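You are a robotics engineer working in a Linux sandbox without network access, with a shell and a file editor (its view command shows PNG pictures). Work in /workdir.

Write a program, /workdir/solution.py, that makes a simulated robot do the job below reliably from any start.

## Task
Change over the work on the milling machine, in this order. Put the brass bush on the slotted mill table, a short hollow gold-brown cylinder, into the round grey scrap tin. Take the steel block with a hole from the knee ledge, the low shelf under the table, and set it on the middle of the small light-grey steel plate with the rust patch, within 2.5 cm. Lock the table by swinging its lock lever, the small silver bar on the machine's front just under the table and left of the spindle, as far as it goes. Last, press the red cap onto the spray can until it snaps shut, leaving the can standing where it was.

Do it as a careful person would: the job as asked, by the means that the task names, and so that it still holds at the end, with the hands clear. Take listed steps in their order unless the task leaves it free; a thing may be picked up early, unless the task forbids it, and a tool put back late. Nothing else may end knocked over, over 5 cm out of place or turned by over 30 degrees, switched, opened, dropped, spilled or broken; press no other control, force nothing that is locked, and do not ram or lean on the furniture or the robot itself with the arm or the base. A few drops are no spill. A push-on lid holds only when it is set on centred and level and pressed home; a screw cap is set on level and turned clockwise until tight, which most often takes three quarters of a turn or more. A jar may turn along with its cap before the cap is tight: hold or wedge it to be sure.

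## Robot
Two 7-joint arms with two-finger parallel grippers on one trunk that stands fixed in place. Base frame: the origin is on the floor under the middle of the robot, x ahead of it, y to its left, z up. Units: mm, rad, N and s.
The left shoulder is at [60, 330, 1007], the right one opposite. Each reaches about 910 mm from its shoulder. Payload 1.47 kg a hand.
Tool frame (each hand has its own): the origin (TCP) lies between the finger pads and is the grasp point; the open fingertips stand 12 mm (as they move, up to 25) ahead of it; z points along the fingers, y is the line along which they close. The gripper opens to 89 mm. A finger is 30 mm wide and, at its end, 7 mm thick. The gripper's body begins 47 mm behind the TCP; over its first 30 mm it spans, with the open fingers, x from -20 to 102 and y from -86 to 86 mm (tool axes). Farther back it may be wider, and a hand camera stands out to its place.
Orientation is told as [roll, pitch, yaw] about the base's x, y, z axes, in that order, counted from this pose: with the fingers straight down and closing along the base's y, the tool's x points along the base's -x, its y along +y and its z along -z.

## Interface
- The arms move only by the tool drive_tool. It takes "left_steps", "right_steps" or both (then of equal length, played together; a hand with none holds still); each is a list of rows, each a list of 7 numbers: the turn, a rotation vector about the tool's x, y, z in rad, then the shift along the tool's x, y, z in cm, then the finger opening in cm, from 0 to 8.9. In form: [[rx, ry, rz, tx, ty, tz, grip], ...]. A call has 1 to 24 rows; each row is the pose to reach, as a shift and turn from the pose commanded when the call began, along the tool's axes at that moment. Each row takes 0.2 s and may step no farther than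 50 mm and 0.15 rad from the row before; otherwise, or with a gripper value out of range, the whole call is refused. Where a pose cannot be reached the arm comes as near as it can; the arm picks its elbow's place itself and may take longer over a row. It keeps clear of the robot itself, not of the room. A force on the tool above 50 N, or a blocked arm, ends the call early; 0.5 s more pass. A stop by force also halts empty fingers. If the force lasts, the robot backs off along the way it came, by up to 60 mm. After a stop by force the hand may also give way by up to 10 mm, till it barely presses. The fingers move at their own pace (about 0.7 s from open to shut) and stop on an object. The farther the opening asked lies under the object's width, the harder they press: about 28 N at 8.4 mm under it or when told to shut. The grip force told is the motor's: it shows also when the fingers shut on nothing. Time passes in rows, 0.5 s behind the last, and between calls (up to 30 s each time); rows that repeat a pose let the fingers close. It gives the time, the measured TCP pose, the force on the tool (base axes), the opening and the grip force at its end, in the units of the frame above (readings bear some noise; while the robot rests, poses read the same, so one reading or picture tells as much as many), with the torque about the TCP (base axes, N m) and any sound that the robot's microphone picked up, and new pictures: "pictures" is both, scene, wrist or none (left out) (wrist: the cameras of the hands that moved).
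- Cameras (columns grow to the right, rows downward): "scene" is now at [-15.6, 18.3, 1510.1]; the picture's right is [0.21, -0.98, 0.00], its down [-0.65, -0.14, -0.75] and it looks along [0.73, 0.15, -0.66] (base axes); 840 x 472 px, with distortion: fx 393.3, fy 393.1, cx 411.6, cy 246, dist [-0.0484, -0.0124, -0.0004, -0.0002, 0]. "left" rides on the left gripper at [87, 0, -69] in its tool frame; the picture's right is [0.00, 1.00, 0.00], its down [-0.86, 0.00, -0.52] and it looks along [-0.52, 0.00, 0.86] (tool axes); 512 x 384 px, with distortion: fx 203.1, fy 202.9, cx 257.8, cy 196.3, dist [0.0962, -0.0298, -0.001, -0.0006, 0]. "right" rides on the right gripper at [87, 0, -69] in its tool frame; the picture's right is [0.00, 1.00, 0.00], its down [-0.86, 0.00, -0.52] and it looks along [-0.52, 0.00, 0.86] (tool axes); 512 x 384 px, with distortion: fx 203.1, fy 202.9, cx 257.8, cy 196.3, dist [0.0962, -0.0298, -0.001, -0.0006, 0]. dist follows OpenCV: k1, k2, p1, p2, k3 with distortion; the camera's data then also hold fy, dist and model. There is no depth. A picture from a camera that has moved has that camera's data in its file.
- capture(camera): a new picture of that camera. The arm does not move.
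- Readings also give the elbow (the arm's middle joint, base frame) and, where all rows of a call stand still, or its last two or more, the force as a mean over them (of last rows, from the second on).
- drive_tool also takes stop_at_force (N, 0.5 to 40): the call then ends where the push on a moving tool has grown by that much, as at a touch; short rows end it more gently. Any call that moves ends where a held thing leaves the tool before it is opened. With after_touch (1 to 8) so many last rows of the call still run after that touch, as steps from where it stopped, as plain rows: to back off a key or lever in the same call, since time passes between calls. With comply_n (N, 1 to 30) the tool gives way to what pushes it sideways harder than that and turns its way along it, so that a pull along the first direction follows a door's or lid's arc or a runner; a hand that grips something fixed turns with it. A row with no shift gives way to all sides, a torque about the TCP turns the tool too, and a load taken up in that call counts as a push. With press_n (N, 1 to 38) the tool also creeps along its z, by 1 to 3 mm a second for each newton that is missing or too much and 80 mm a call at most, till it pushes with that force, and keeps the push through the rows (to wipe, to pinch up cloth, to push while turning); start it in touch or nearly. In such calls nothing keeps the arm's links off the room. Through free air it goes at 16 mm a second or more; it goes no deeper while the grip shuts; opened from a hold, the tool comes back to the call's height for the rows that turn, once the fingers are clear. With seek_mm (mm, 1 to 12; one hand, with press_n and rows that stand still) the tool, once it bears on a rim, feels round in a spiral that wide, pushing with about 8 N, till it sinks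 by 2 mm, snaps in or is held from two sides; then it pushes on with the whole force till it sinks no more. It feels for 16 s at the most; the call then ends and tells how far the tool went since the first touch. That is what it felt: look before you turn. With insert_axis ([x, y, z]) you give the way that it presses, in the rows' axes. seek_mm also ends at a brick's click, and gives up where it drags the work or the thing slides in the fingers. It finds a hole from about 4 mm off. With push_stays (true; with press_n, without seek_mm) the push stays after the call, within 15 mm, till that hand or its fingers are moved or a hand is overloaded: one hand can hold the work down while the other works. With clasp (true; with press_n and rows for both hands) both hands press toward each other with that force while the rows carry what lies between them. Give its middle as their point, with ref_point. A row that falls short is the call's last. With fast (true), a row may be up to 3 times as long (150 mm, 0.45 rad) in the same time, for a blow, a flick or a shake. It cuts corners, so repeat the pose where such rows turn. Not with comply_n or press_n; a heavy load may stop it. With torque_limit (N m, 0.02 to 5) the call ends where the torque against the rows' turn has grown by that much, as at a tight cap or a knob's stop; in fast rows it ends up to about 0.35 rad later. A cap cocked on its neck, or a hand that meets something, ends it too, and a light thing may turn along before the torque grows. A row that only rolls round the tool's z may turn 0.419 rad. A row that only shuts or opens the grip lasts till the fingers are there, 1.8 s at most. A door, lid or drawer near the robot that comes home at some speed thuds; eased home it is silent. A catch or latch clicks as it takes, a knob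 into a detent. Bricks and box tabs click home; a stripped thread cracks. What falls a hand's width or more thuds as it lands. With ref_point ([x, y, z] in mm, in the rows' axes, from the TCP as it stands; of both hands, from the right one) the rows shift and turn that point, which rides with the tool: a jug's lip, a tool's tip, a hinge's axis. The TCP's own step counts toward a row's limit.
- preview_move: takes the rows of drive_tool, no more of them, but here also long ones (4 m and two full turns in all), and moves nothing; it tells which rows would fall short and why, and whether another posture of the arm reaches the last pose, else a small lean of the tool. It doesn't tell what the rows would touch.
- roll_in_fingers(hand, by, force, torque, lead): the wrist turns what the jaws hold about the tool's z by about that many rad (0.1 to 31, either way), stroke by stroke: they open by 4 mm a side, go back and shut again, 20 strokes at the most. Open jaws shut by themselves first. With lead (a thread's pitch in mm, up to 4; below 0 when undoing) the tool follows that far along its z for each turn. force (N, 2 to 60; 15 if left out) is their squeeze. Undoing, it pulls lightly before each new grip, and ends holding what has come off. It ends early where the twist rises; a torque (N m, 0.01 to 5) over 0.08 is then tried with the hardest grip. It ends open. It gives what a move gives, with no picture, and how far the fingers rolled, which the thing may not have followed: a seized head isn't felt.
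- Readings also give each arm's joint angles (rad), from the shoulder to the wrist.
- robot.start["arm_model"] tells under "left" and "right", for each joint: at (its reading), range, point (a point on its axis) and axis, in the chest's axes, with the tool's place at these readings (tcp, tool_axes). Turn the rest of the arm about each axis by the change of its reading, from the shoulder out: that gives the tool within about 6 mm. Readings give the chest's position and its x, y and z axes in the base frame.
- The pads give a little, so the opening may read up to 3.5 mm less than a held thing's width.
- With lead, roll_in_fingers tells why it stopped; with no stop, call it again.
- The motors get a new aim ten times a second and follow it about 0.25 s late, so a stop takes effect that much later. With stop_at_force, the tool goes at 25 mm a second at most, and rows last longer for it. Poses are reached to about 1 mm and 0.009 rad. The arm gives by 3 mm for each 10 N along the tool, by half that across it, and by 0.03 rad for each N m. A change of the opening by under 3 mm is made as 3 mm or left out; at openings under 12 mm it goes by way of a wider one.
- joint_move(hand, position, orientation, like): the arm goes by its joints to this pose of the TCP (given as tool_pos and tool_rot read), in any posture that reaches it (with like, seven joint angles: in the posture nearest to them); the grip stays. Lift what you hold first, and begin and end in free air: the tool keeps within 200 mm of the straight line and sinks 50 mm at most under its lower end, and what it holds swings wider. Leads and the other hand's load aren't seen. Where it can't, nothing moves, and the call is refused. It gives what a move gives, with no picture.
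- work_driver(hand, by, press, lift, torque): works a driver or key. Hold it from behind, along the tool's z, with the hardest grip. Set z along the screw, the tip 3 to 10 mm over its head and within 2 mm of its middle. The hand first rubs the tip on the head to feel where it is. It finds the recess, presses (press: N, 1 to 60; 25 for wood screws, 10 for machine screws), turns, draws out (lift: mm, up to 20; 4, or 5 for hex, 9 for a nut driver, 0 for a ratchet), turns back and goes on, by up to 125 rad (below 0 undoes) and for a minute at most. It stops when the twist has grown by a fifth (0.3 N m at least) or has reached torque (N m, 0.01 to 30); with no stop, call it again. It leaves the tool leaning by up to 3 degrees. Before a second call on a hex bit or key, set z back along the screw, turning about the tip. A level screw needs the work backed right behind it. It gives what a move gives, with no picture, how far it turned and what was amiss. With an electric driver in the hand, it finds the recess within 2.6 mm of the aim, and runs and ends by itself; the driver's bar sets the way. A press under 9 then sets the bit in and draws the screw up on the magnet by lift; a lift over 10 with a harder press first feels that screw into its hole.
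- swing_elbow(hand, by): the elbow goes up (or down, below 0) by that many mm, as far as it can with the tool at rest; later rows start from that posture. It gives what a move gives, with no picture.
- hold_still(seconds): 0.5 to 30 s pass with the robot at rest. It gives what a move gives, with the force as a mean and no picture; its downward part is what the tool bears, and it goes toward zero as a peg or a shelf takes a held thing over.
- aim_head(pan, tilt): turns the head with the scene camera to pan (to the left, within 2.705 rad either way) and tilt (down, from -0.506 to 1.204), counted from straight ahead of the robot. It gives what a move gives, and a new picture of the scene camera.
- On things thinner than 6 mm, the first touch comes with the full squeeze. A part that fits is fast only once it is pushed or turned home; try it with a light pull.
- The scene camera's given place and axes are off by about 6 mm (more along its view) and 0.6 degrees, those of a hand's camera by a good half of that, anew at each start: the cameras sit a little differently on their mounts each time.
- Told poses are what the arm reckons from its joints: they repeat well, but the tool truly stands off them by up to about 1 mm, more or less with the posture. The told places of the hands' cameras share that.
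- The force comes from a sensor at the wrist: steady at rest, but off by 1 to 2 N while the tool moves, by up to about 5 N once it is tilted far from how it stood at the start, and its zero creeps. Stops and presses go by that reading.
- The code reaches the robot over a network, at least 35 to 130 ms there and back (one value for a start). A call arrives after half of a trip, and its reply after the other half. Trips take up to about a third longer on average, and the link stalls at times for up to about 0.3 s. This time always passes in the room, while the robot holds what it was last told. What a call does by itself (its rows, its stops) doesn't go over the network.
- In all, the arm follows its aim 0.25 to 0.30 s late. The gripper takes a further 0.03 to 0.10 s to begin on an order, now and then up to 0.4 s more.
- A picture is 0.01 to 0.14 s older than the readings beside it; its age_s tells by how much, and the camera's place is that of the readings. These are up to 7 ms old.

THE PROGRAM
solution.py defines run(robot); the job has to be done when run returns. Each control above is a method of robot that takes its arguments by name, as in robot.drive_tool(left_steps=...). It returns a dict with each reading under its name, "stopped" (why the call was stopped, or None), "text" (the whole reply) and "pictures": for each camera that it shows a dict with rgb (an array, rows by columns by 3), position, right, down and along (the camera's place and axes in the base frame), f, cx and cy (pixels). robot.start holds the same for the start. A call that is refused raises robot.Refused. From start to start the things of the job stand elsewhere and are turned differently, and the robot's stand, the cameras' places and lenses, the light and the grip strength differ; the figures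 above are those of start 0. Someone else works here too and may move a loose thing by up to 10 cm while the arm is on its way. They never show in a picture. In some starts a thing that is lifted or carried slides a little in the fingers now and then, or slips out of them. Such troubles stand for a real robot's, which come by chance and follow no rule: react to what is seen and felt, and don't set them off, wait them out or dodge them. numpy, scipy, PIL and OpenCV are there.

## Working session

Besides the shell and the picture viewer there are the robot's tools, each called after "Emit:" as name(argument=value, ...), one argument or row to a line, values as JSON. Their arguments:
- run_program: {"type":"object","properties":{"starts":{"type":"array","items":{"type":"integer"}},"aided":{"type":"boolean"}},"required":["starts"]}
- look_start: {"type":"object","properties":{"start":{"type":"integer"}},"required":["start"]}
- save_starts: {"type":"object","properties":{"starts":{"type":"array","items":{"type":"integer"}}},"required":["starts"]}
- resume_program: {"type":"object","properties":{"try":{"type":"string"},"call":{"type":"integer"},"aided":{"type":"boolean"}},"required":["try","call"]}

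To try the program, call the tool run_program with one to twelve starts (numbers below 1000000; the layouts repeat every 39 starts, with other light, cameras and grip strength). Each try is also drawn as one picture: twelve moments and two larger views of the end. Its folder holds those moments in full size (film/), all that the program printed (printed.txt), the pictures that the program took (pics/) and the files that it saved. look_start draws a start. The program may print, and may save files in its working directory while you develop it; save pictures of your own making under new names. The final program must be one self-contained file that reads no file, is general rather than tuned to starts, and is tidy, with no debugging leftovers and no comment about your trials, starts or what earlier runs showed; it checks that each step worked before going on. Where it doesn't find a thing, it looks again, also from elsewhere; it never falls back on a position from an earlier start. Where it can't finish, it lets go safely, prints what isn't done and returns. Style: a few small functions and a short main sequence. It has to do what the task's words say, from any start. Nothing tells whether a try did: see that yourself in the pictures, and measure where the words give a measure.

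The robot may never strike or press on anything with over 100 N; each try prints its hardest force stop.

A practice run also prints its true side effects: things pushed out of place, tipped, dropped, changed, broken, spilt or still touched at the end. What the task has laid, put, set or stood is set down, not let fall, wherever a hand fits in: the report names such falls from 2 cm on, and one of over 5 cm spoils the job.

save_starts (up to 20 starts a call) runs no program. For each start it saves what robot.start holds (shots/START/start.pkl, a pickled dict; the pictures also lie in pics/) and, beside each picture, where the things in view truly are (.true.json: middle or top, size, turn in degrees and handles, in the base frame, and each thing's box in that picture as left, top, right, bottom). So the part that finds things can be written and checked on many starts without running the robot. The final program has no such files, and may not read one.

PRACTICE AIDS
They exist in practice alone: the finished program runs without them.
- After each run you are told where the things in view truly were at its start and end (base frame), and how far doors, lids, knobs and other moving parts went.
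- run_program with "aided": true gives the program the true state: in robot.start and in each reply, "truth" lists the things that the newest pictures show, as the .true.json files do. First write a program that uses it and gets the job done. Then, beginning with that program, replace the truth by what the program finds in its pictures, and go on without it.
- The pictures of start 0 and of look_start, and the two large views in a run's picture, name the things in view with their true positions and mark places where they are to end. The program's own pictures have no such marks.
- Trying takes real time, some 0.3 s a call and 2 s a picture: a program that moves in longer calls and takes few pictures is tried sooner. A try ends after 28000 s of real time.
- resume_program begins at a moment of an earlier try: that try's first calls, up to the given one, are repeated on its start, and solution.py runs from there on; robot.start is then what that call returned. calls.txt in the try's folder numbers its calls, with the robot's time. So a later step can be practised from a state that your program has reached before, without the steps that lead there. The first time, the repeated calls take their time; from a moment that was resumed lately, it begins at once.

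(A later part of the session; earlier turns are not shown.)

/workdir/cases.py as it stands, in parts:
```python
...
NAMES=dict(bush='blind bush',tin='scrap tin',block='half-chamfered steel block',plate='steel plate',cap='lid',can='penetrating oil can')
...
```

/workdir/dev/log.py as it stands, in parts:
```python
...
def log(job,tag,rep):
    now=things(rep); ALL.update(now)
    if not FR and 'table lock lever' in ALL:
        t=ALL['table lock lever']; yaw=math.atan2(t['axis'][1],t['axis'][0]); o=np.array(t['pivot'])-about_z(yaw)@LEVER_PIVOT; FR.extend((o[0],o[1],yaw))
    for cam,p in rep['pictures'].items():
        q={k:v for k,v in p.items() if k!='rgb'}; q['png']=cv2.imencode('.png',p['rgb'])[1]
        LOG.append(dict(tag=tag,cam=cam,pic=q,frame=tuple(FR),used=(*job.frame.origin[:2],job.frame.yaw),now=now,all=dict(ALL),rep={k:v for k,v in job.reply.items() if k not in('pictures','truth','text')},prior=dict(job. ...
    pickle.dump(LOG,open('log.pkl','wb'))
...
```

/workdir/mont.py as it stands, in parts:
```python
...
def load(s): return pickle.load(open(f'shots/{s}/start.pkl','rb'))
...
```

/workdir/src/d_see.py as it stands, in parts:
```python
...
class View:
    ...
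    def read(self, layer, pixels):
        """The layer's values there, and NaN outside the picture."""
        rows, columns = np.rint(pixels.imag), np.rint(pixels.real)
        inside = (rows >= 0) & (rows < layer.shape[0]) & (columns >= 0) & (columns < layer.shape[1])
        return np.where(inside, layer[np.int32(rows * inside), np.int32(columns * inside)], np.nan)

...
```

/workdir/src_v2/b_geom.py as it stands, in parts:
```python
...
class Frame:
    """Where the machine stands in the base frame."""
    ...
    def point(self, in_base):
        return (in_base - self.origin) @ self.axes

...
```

```bash
cd /workdir && export OMP_NUM_THREADS=1 && cat lg.py ov.py && ls runs/023_start108 && cat runs/023_start108/printed.txt && python lg.py 023_108 'range(2,14)'
```

```text
import sys,pickle,math,numpy as np
exec(open('src/a_head.py').read()+open('src/b_geom.py').read())
from cases import NAMES; from ds import pic; from mont import montage
np.set_printoptions(suppress=True,precision=1,linewidth=170)
L=pickle.load(open('runs/'+sys.argv[1].replace('_','_start')+'/log.pkl','rb')); idx=[i for i in eval(sys.argv[2]) if i<len(L)]
for i in idx:
    e=L[i]; U=Frame(*e['used']); r=e['rep']; c=e['cam']
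    print(i,e['tag'],c,'t',r['clock'],'tcp',U.point(np.array(r[c+'_tool_pos'])).round(),'w',r[c+'_gripper_width'],*[f"| {n} {p[:3].round()} {f:.2f}"+(f" true {U.point(np.array(e['now'][NAMES[n]]['centre'],float)).round()} tilt {e['now'][NAMES[n]].get('tilt')}" if NAMES.get(n) in e['now'] and e['tag']!='scan' else '') for n,p,f in e['found'] if f>.2])
montage([pic(L[i])['rgb'] for i in idx],3,'v/a.png',idx)
"overlay logged fits: python ov.py 021_23:18:plate ..."
import sys,pickle
exec(open('src/a_head.py').read()+open('src/b_geom.py').read()+open('src/d_see.py').read())
from cases import NAMES,fakehand; from ds import pic; from mont import montage
np.set_printoptions(suppress=True,precision=2,linewidth=170)
def get(run,i):
    L=pickle.load(open('runs/'+run.replace('_','_start')+'/log.pkl','rb')); e=L[int(i)]; U=Frame(*e['used']); s=[x for x in L[:3] if x['cam']==e['cam']][0]
    err,cast=calibrate(View(pic(s),Frame()),fakehand(s['rep'],e['cam'],Frame())); h=fakehand(e['rep'],e['cam'],U)
    return e,U,View(pic(e),U,h.axes@err,cast),h
if __name__=='__main__':
  ims=[]
  for a in sys.argv[1:]:
    run,i,n=a.split(':'); e,U,v,h=get(run,i); P=pic(e); lens=np.array([[P["f"],0,P["cx"]],[0,P["fy"],P["cy"]],[0,0,1]])
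    im=cv2.remap(P['rgb'],*cv2.initUndistortRectifyMap(lens,np.array(P['dist']),None,np.diag([2,2,1])@lens,(1024,768),5),cv2.INTER_CUBIC)
    if n=='lever':
        p,f=find_lever(v); pts=p[:3]+Rotation.from_rotvec([p[3],0,0]).apply(BAR_ENDS); print(a,p,f)
    else:
        k=KINDS[n]; p,f=find(v,k); t=e['all'].get(NAMES[n]); pts=k.placed(v,p[None],np.vstack(k.lines))[0,:,0]
        print(a,e['tag'],p.round(1),round(float(f),2),'true',t and (U.point(np.array(t['centre'],float))[:2].round(),t['foot_top_z']),'tint',np.ravel(list(k.tint_fits(v,p[None]))),'edge',np.ravel([v.edge_fit(k.placed(v,p[None],l)) for l in k.lines]))
    for s in v.pixels(pts): cv2.circle(im,(int(s.real),int(s.imag)),1+(n=='lever'),(0,255,0),-1)
    u=v.pixels(p[:3]); x=int(np.clip(u.real-160,0,704)); y=int(np.clip(u.imag-130,0,468)); ims.append(im[y:y+300,x:x+320])
  montage(ims,4,'v/a.png',sys.argv[1:])
calls.txt
film
film.png
log.pkl
pics
printed.txt
solution.py
scrap_bush: the left hand did not get through (stopped in row 3 (left hand): the held thing left the tool; the commanded pose is now the measured one)
scrap_bush: did not find the bush
scrap_bush: did not find the bush
scrap_bush: did not find the bush
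Not done: bush into the tin; block onto the plate; lock the table; cap onto the can
2 start left t 0.0 tcp [ 291.  658. 1212.] w 88.8
3 find_work left t 0.0 tcp [ 291.  658. 1212.] w 88.8
4 find_work right t 0.0 tcp [ 386.  -69. 1212.] w 88.8
5 scan right t 16.4 tcp [-240. -220. 1200.] w 88.8 | can [ -47. -326. 1101.] 0.26 | cap [-119. -161.  986.] 0.52 | tin [  11. -354. 1000.] 0.32
6 scan left t 28.0 tcp [-240.  260. 1150.] w 88.8 | tin [ -79.  374. 1000.] 0.53 | plate [-59. 224. 956.] 0.53 | bush [ -59.  223. 1001.] 0.48
7 look bush left t 41.5 tcp [ -71.  224. 1061.] w 70.1 | bush [ -59.  223. 1001.] 0.81
8 scan left t 60.6 tcp [-240.  260. 1150.] w 88.8 | tin [ -80.  376. 1000.] 0.57
9 scan left t 64.3 tcp [-240.  380. 1120.] w 88.8
10 scan left t 69.8 tcp [-240.   30. 1150.] w 88.8 | bush [-56. 310. 985.] 0.21
11 scan left t 73.7 tcp [-240. -220. 1200.] w 88.8
12 scan left t 80.4 tcp [-240.  261. 1150.] w 88.8 | tin [ -80.  375. 1000.] 0.56
13 scan left t 84.1 tcp [-240.  380. 1120.] w 88.8
```

```bash
cd /workdir && cat runs/023_start108/calls.txt | cut -c1-220 | head -60
```

```text
1 1.7 s capture
2 1.9 s capture
3 9.6 s joint_move
4 12.3 s joint_move
5 15.0 s joint_move
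6 16.4 s drive_tool
7 16.5 s capture
8 21.7 s joint_move
9 23.4 s joint_move
10 25.0 s joint_move
11 26.6 s joint_move
12 28.0 s drive_tool
13 28.1 s capture
14 36.5 s joint_move
15 38.1 s drive_tool
16 40.5 s drive_tool
17 41.5 s drive_tool
18 41.6 s capture
19 42.8 s drive_tool
20 45.8 s drive_tool
21 47.6 s drive_tool
22 48.5 s drive_tool
23 49.9 s drive_tool
24 50.7 s drive_tool
25 52.7 s joint_move
26 55.1 s joint_move
27 56.6 s joint_move
28 58.6 s joint_move
29 60.6 s drive_tool
30 60.7 s capture
31 62.8 s joint_move
32 64.3 s drive_tool
33 64.4 s capture
34 66.6 s joint_move
35 68.4 s joint_move
36 69.8 s drive_tool
37 69.9 s capture
38 72.2 s joint_move
39 73.7 s drive_tool
40 73.7 s capture
41 76.7 s joint_move
42 78.2 s joint_move
43 80.4 s drive_tool
44 80.5 s capture
45 82.7 s joint_move
46 84.1 s drive_tool
47 84.2 s capture
48 86.3 s joint_move
49 88.0 s joint_move
50 89.6 s drive_tool
51 89.7 s capture
52 92.0 s joint_move
53 93.5 s drive_tool
54 93.6 s capture
55 96.4 s joint_move
56 98.0 s joint_move
57 99.4 s drive_tool
58 99.5 s capture
59 101.5 s joint_move
60 103.7 s drive_tool
```

View /workdir/v/a.png

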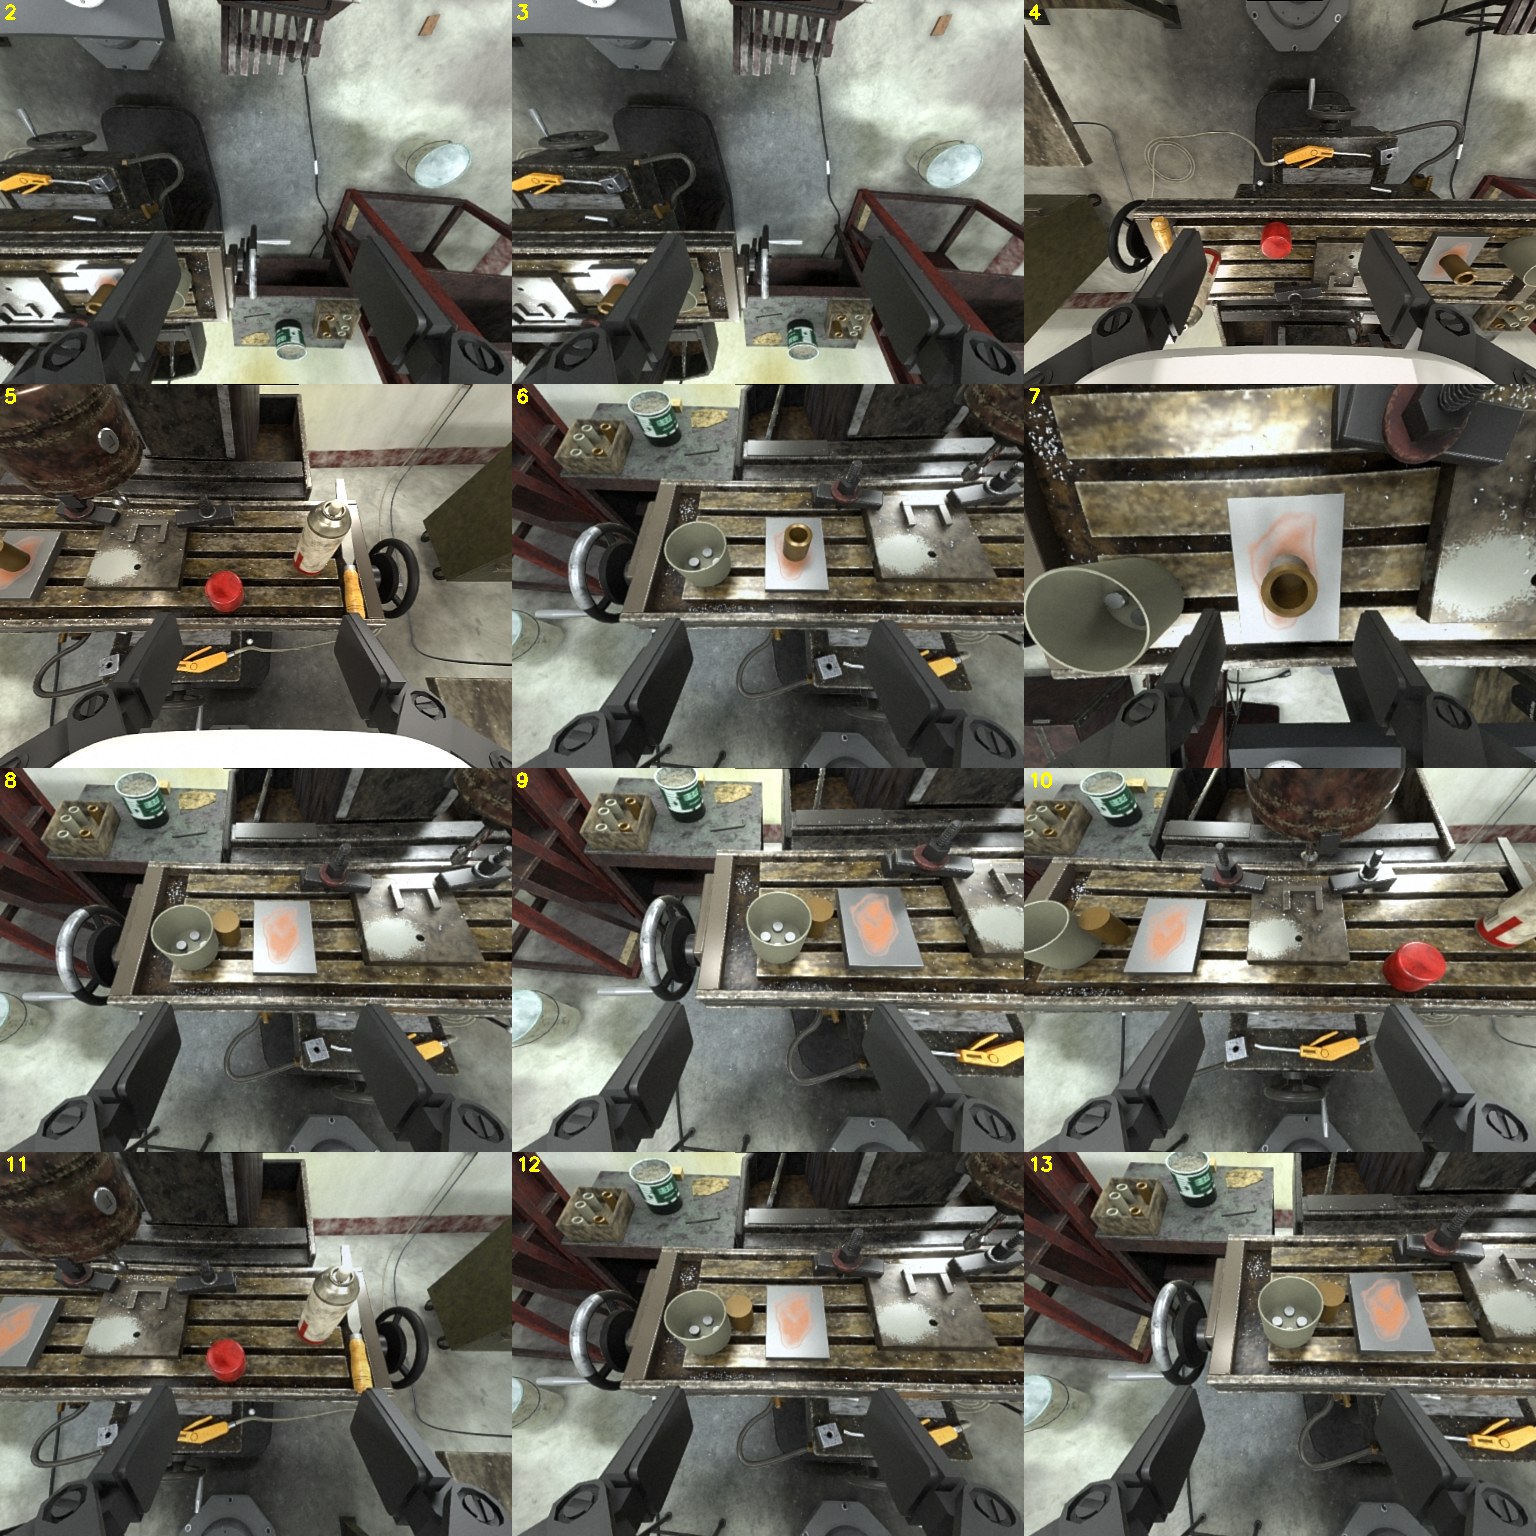

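```bash
cd /workdir && export OMP_NUM_THREADS=1 && python ov.py 023_108:8:bush 023_108:9:bush 023_108:10:bush 023_108:12:bush; cat ev.py; cat cases.py
```

```text
023_108:8:bush scan [-63.4 314.8 985.    0. ] 0.17 true None tint [0.81] edge [0.13 0.31]
023_108:9:bush scan [-58.4 309.8 985.    0. ] 0.15 true None tint [0.75] edge [0.2  0.17]
023_108:10:bush scan [-55.6 309.8 985.    0. ] 0.21 true None tint [0.98] edge [0.17 0.26]
023_108:12:bush scan [-62.  314.6 985.    0. ] 0.18 true None tint [0.82] edge [0.13 0.32]
import sys,time,multiprocessing as mp,pickle
exec(open('src/a_head.py').read()+open('src/b_geom.py').read()+open('src/d_see.py').read())
cv2.setNumThreads(1)
from cases import calibrated
cases=lambda pat:calibrated(pat,globals())
pat=sys.argv[1]; names=sys.argv[2].split(',')
def one(c):
    v=View(c['raw'],Frame(*c['fr']),c['err'],c['cast']); out=[]
    for n in names:
        if c['tag']=='scan' or c['tag']=='look '+n:
            t=time.time(); p,f=find(v,KINDS[n]); T=c['all'].get(n)
            vis=n in c['now'] and np.linalg.norm(T[:3]-v.eye)<470 and abs(T[1]-v.eye[1])<260 and 0<v.pixels(T[:3]).imag<600
            out.append((c['id'].replace('start',''),c['tag'],n,p,f,T,vis,time.time()-t))
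    return out
if __name__=='__main__':
    C=[{k:c[k] for k in('id','tag','raw','fr','now','all','err','cast')} for c in cases(pat) if c['cam']!='scene' and c['tag']!='find_work' and (c['tag']=='scan' or c['tag'][5:] in names and c['tag'][:4]=='look')]
    with mp.Pool(2) as P: R=sum(P.map(one,C,4),[])
    pickle.dump(R,open('v/ev.pkl','wb'))
    for n in names:
      for tag in('scan','look '+n):
        good=[];bad=[];E=[];tt=[]
        for i,tg,m,p,f,T,vis,t in R:
            if m!=n or tg!=tag: continue
            tt.append(t)
            if p is not None and T is not None and np.linalg.norm((p-T)[:2])<(14 if tag=='scan' else 6) and abs(p[2]-T[2])<(20 if tag=='scan' else 6):
                d=p-T; d[3]+=np.pi/2*(n=='plate'); d[3]=np.degrees(wrap(d[3],KINDS[n].period)) if KINDS[n].period else 0
                if vis: good.append((round(float(f),2),i)); E.append(d)
            else: bad.append((round(float(f),2),i,'MISS' if vis else ''))
        if not tt: continue
        print(f'{tag:10}{n:6} n={len(good)} t={np.mean(tt):.1f} fit',np.percentile([g[0] for g in good] or [0],[10,50]).round(2),sorted(good)[:2],'| err mean',np.mean(E,0).round(1),'max',np.abs(E).max(0).round(1) if E else '')
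        if bad: print('      false',sorted(bad)[::-1][:3],'misses',[b[:2] for b in bad if b[2]][:8])
import math,numpy as np,json,pickle,functools
from ds import *; from mont import load; from frames import frame
NAMES=dict(bush='blind bush',tin='scrap tin',block='half-chamfered steel block',plate='steel plate',cap='lid',can='penetrating oil can')
def local(fr,t):
    c,s=math.cos(fr[2]),math.sin(fr[2]); d=np.array(t['centre'][:2])-fr[:2]
    return np.array([c*d[0]+s*d[1],-s*d[0]+c*d[1],t['foot_top_z'][1],math.radians(t['yaw'])-fr[2]])
def mpic(p,fr):
    c,s=math.cos(fr[2]),math.sin(fr[2]); R=np.array([[c,-s,0],[s,c,0],[0,0,1]]); q=dict(p)
    q['position']=(np.array(p['position'])-[fr[0],fr[1],0])@R
    for k in('right','down','along'): q[k]=np.array(p[k])@R
    return q
def cases(pat='runs/01[06]_start*'):
    for k,L in logs(pat).items():
        for i,e in enumerate(L):
            if e['tag']=='start': continue
            fr=np.array(e['frame'])
            yield dict(id=f'{k}:{i}',run=k,tag=e['tag'],cam=e['cam'],raw=pic(e),pic=mpic(pic(e),fr),fr=fr,e=e,
               now={n:local(fr,e['now'][N]) for n,N in NAMES.items() if N in e['now']},all={n:local(fr,e['all'][N]) for n,N in NAMES.items() if N in e['all']})
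def start_cases(ss=range(40)):
    for s in ss:
        fr=np.array(frame(s)); P=load(s)['pictures']
        for cam in P:
            now={t['name']:t for t in json.load(open(f'shots/{s}/pics/000_{cam}.true.json'))['things']}
            yield dict(id=f's{s}:{cam}',tag='start',cam=cam,raw=P[cam],pic=mpic(P[cam],fr),fr=fr,now={n:local(fr,now[N]) for n,N in NAMES.items() if N in now})

import types,os
from scipy.spatial.transform import Rotation
def fakehand(rep,cam,frame):
    return types.SimpleNamespace(place=frame.point(np.array(rep[cam+'_tool_pos'])),axes=frame.axes.T@Rotation.from_euler('xyz',rep[cam+'_tool_rot']).as_matrix()@np.diag([-1.,1,-1]))
def calibrated(pat,ns):
    """cases with 'err' (eye error in the machine frame) and 'hand'"""
    cal=pickle.load(open('v/cal2.pkl','rb')) if os.path.exists('v/cal2.pkl') else {}
    for k,L in logs(pat).items():
        for e in L[:3]:
            if e['cam']!='scene' and (k,e['cam']) not in cal:
                F=ns['Frame'](*e['frame']); cal[k,e['cam']]=ns['calibrate'](ns['View'](pic(e),F),fakehand(e['rep'],e['cam'],F))
    pickle.dump(cal,open('v/cal2.pkl','wb'))
    for c in cases(pat):
        if c['cam']=='scene': continue
        c['hand']=fakehand(c['e']['rep'],c['cam'],ns['Frame'](*c['fr'])); c['err']=c['hand'].axes@cal[c['run'],c['cam']][0]; c['cast']=cal[c['run'],c['cam']][1]; c['prior']=c['e']['prior']; c['rep']=c['e']['rep']; del c['e']
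        yield c
```

View /workdir/runs/023_start108/film.png

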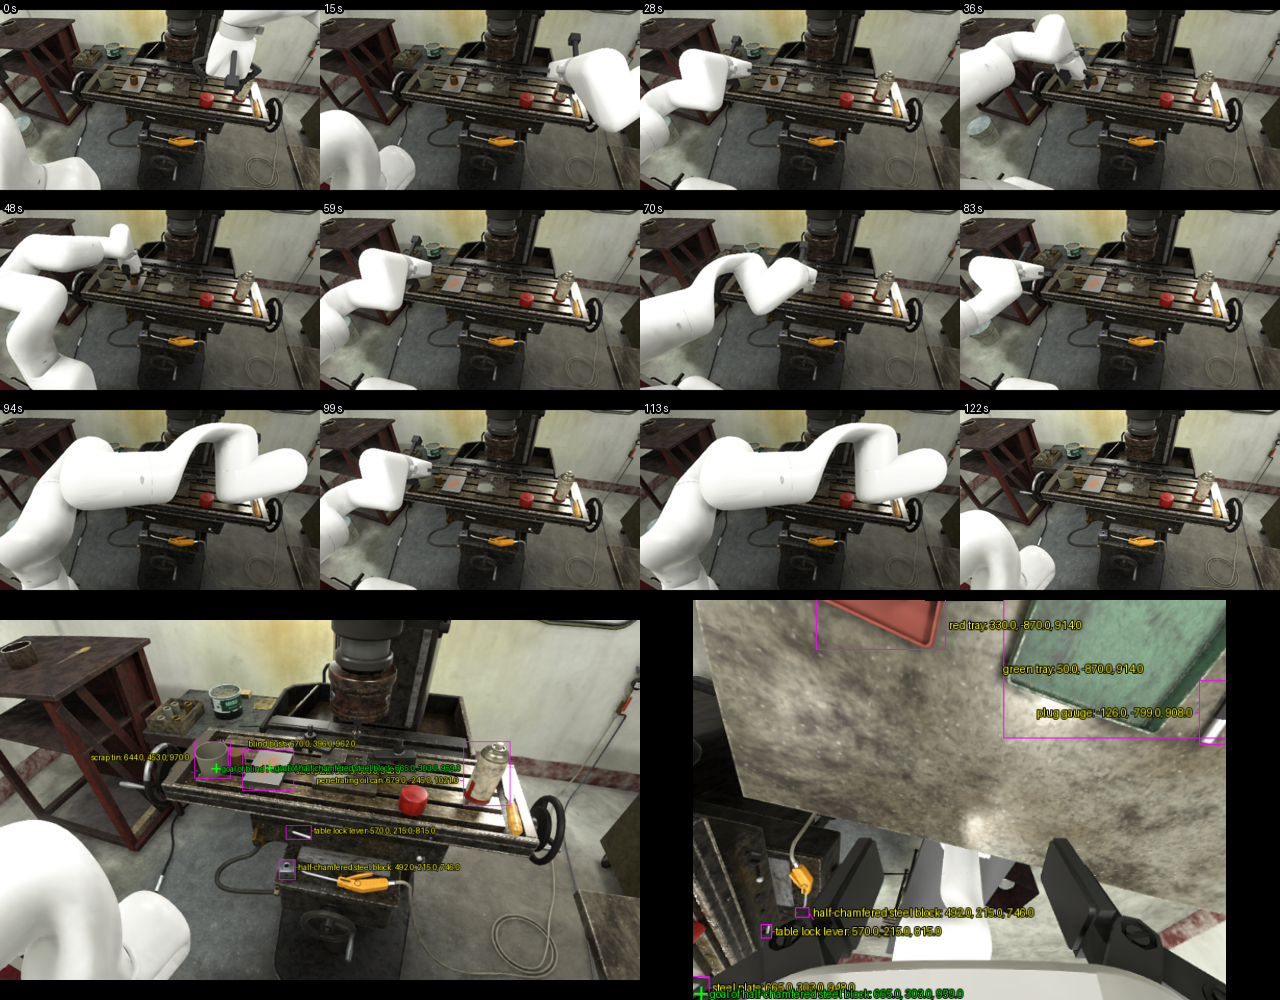

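```bash
cd /workdir && ls runs | wc -l; grep -H "left the tool\|not in the fingers\|shut to" runs/*/printed.txt | cut -c1-170; export OMP_NUM_THREADS=1; python lg.py 023_118 'range(5,14)'; cat runs/023_start118/calls.txt | sed -n 10,45p | tr '\n' ';'
```

```text
68
runs/016_start10/printed.txt:set_block: the left hand did not get through (stopped in row 6 (left hand): the held thing left the tool; the commanded pose is now the measu
runs/016_start10/printed.txt:set_block: the right hand did not get through (stopped in row 6 (right hand): the held thing left the tool; the commanded pose is now the mea
runs/016_start46/printed.txt:scrap_bush: the fingers shut to 0 mm, not on the bush
runs/016_start5/printed.txt:set_block: the left hand did not get through (stopped in row 7 (left hand): the held thing left the tool; the commanded pose is now the measur
runs/017_start10/printed.txt:set_block: the right hand did not get through (stopped in row 5 (right hand): the held thing left the tool; the commanded pose is now the mea
runs/017_start13/printed.txt:set_block: the right hand did not get through (stopped in row 7 (right hand): the held thing left the tool; the commanded pose is now the mea
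runs/017_start15/printed.txt:scrap_bush: the fingers shut to 0 mm, not on the bush
runs/017_start5/printed.txt:scrap_bush: the left hand did not get through (stopped in row 5 (left hand): the held thing left the tool; the commanded pose is now the measu
runs/022_start10/printed.txt:scrap_bush: the left hand did not get through (stopped in row 3 (left hand): the held thing left the tool; the commanded pose is now the meas
runs/023_start105/printed.txt:scrap_bush: the left hand did not get through (stopped in row 2 (left hand): the held thing left the tool; the commanded pose is now the mea
runs/023_start108/printed.txt:scrap_bush: the left hand did not get through (stopped in row 3 (left hand): the held thing left the tool; the commanded pose is now the mea
runs/023_start118/printed.txt:scrap_bush: the fingers shut to 0 mm, not on the bush
5 scan right t 18.2 tcp [-240. -220. 1200.] w 88.8 | can [  23. -233. 1101.] 0.34 | cap [-117. -163.  986.] 0.51 | tin [  97. -238. 1000.] 0.23
6 scan left t 30.0 tcp [-240.  260. 1150.] w 88.8 | bush [ -59.  200. 1001.] 0.48 | tin [-137.  353. 1000.] 0.54 | plate [-59. 200. 956.] 0.52
7 look bush left t 43.0 tcp [ -70.  201. 1061.] w 70.0 | bush [ -60.  200. 1001.] 0.78
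8 scan left t 60.1 tcp [-240.  260. 1150.] w 88.8 | bush [-100.  206. 1001.] 0.53 | tin [-137.  354. 1000.] 0.55
9 look bush left t 69.8 tcp [-112.  207. 1062.] w 70.0 | bush [-101.  207. 1001.] 0.74
10 held bush left t 79.0 tcp [-103.  207. 1063.] w 41.6 | bush [-101.  206. 1062.] 0.73
11 look tin left t 81.8 tcp [-165.  352. 1064.] w 41.6 | tin [-134.  354. 1000.] 0.37
12 held bush left t 81.8 tcp [-165.  352. 1064.] w 41.6 | bush [-162.  352. 1061.] 0.69
13 scan left t 96.7 tcp [-240.  260. 1150.] w 88.8 | bush [-136.  353. 1001.] 0.62 | tin [-135.  355. 1000.] 0.49
10 23.5 s joint_move;11 25.1 s joint_move;12 26.8 s joint_move;13 28.5 s joint_move;14 30.0 s drive_tool;15 30.1 s capture;16 38.0 s joint_move;17 39.6 s drive_tool;18 42.0 s drive_tool;19 43.0 s drive_tool;20 43.1 s capture;21 44.3 s drive_tool;22 47.3 s drive_tool;23 49.4 s drive_tool;24 51.4 s drive_tool;25 52.8 s drive_tool;26 54.1 s joint_move;27 55.7 s joint_move;28 57.2 s joint_move;29 58.4 s joint_move;30 60.1 s drive_tool;31 60.2 s capture;32 65.1 s joint_move;33 66.8 s drive_tool;34 68.8 s drive_tool;35 69.8 s drive_tool;36 69.9 s capture;37 71.2 s drive_tool;38 74.2 s drive_tool;39 76.0 s drive_tool;40 77.0 s drive_tool;41 78.2 s drive_tool;42 79.0 s drive_tool;43 79.2 s capture;44 81.8 s drive_tool;45 82.0 s capture;
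```

View /workdir/v/a.png

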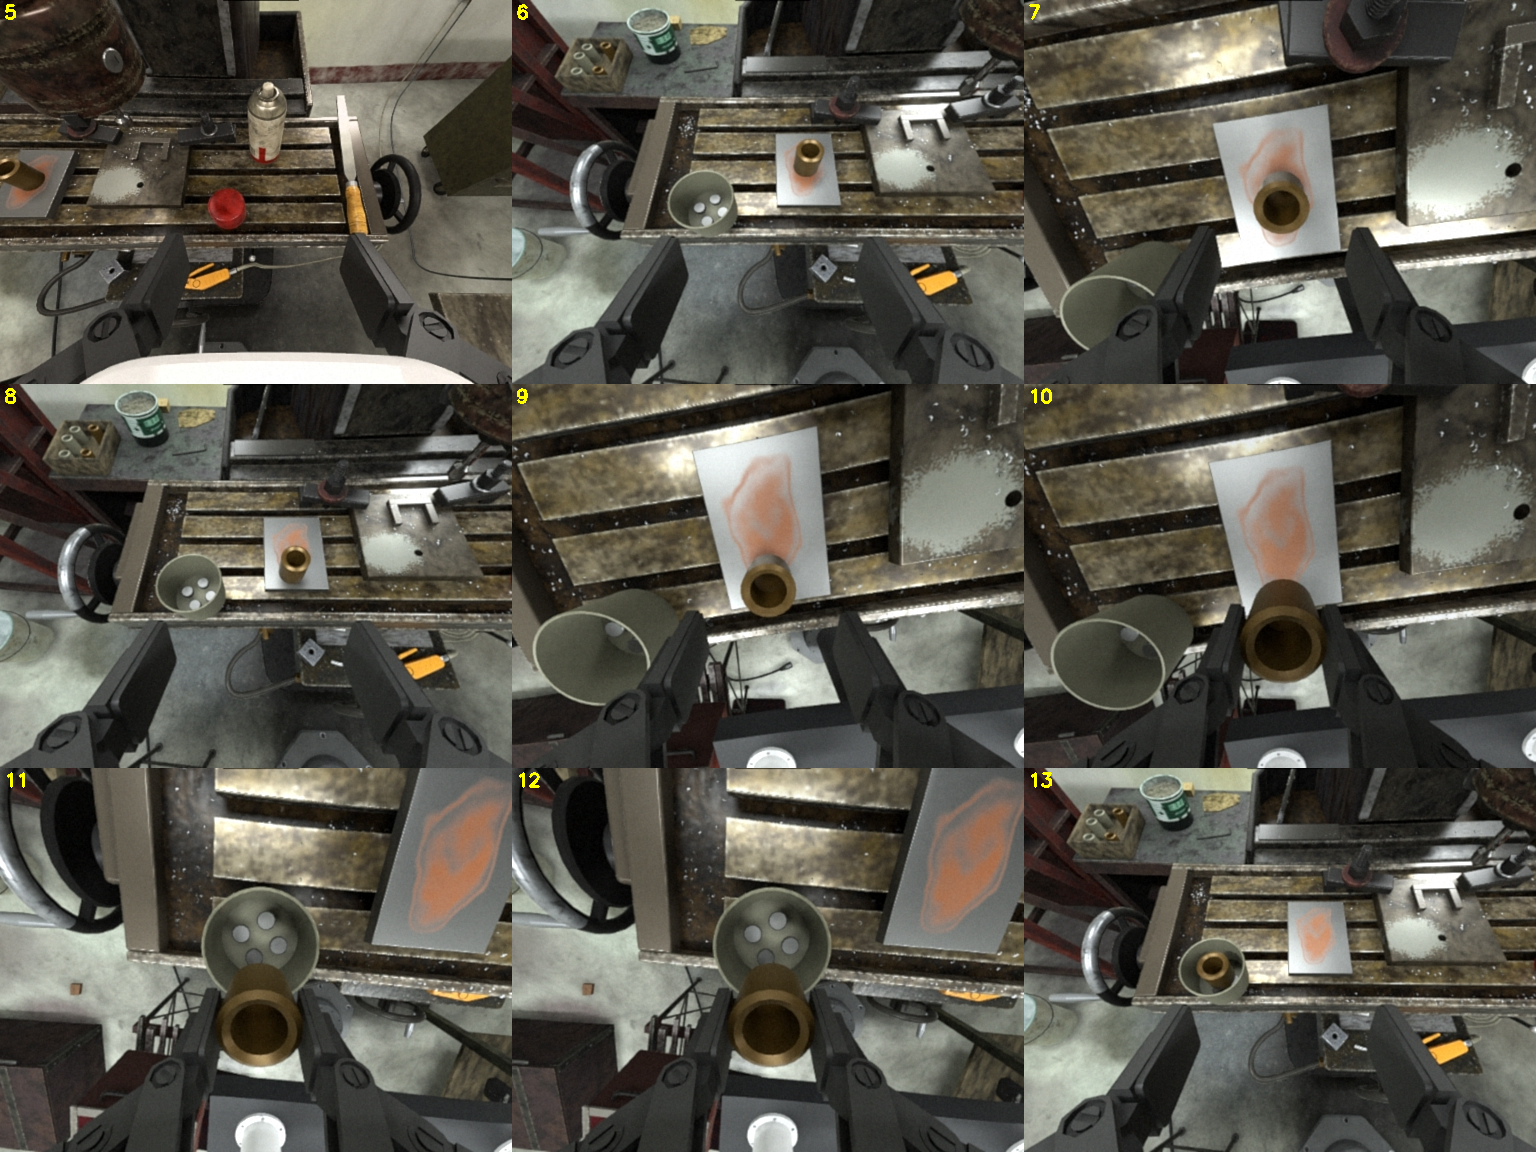

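```bash
cd /workdir && export OMP_NUM_THREADS=1 && cat > slips.py <<'E'
import sys,pickle,math,numpy as np
exec(open('src/a_head.py').read()+open('src/b_geom.py').read())
from cases import NAMES
np.set_printoptions(suppress=True,precision=0,linewidth=170)
for a in sys.argv[1:]:
    run,n=a.split(':'); L=pickle.load(open('runs/'+run.replace('_','_start')+'/log.pkl','rb')); last=None; out=[]
    for i,e in enumerate(L):
        t=e['now'].get(NAMES[n])
        if t and e['frame']:
            p=Frame(*e['frame']).point(np.array(t['centre'],float))
            if last is None or np.linalg.norm(p-last)>6: out.append(f"{i}:{e['tag'].split()[0]}{p.round()} tilt {t.get('tilt')} z{t['foot_top_z']}")
            last=p
    print(a,' | '.join(out))
E
python slips.py 016_10:block 016_5:block 017_10:block 017_13:block 017_5:bush 022_10:bush; python - <<'E'
import pickle
L=pickle.load(open('/workdir/runs/022_start10/log.pkl','rb'))
print(L[-1]['all']['half-chamfered steel block'],L[-1]['all']['blind bush'])
E
```

```text
016_10:block 0:start[-233.  135.  746.] tilt 0 z[728.0, 764.0] | 12:survey[-222.  135.  746.] tilt 0 z[728.0, 764.0] | 14:survey[-232.  137.  746.] tilt 0 z[728.0, 764.0] | 16:held[-232.  136. 1012.] tilt 0 z[993.0, 1030.0] | 17:look[-166.  134. 1011.] tilt 0 z[993.0, 1029.0] | 19:look[-122.  177.  974.] tilt 0 z[956.0, 992.0]
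016_5:block 0:start[-189.  144.  747.] tilt 3 z[728.0, 767.0] | 12:survey[-536.  452.   18.] tilt 180 z[0.0, 36.0]
017_10:block 0:start[-233.  135.  746.] tilt 0 z[728.0, 764.0] | 15:scan[-230.  128.  746.] tilt 0 z[728.0, 764.0] | 18:held[-233.  126. 1012.] tilt 0 z[994.0, 1030.0] | 19:look[-166.  134. 1011.] tilt 0 z[993.0, 1029.0] | 21:look[-122.  176.  974.] tilt 0 z[956.0, 992.0]
017_13:block 0:start[-233.  135.  746.] tilt 0 z[728.0, 764.0] | 14:scan[-240.  126.  746.] tilt 0 z[728.0, 764.0] | 17:held[-234.  125. 1013.] tilt 0 z[995.0, 1031.0] | 18:look[-103.  170. 1012.] tilt 0 z[993.0, 1030.0] | 20:look[-60. 213. 974.] tilt 0 z[956.0, 992.0]
017_5:bush 0:start[-60. 146. 978.] tilt 0 z[956.0, 1001.0] | 6:held[ -58.  146. 1040.] tilt 0 z[1017.0, 1063.0] | 7:scan[-58. 163. 978.] tilt 0 z[956.0, 1001.0] | 10:held[ -58.  163. 1040.] tilt 1 z[1018.0, 1063.0] | 11:look[ -40.  345. 1038.] tilt 0 z[1016.0, 1061.0] | 13:look[-16. 347. 974.] tilt 0 z[952.0, 997.0]
022_10:bush 0:start[-123.  176.  978.] tilt 0 z[956.0, 1001.0] | 10:held[-121.  177. 1040.] tilt 0 z[1017.0, 1063.0] | 11:look[-162.  367. 1040.] tilt 0 z[1018.0, 1063.0] | 13:scan[-137.  373.  974.] tilt 0 z[952.0, 997.0]
{'name': 'half-chamfered steel block', 'centre': [603.0, 206.0, 974.0], 'size': [42.0, 42.0, 36.0], 'yaw': -103.0, 'tilt': 0, 'foot_top_z': [956.0, 992.0]} {'name': 'blind bush', 'centre': [588.0, 403.0, 974.0], 'size': [42.0, 42.0, 45.0], 'yaw': -69.0, 'tilt': 0, 'foot_top_z': [952.0, 997.0]}
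```

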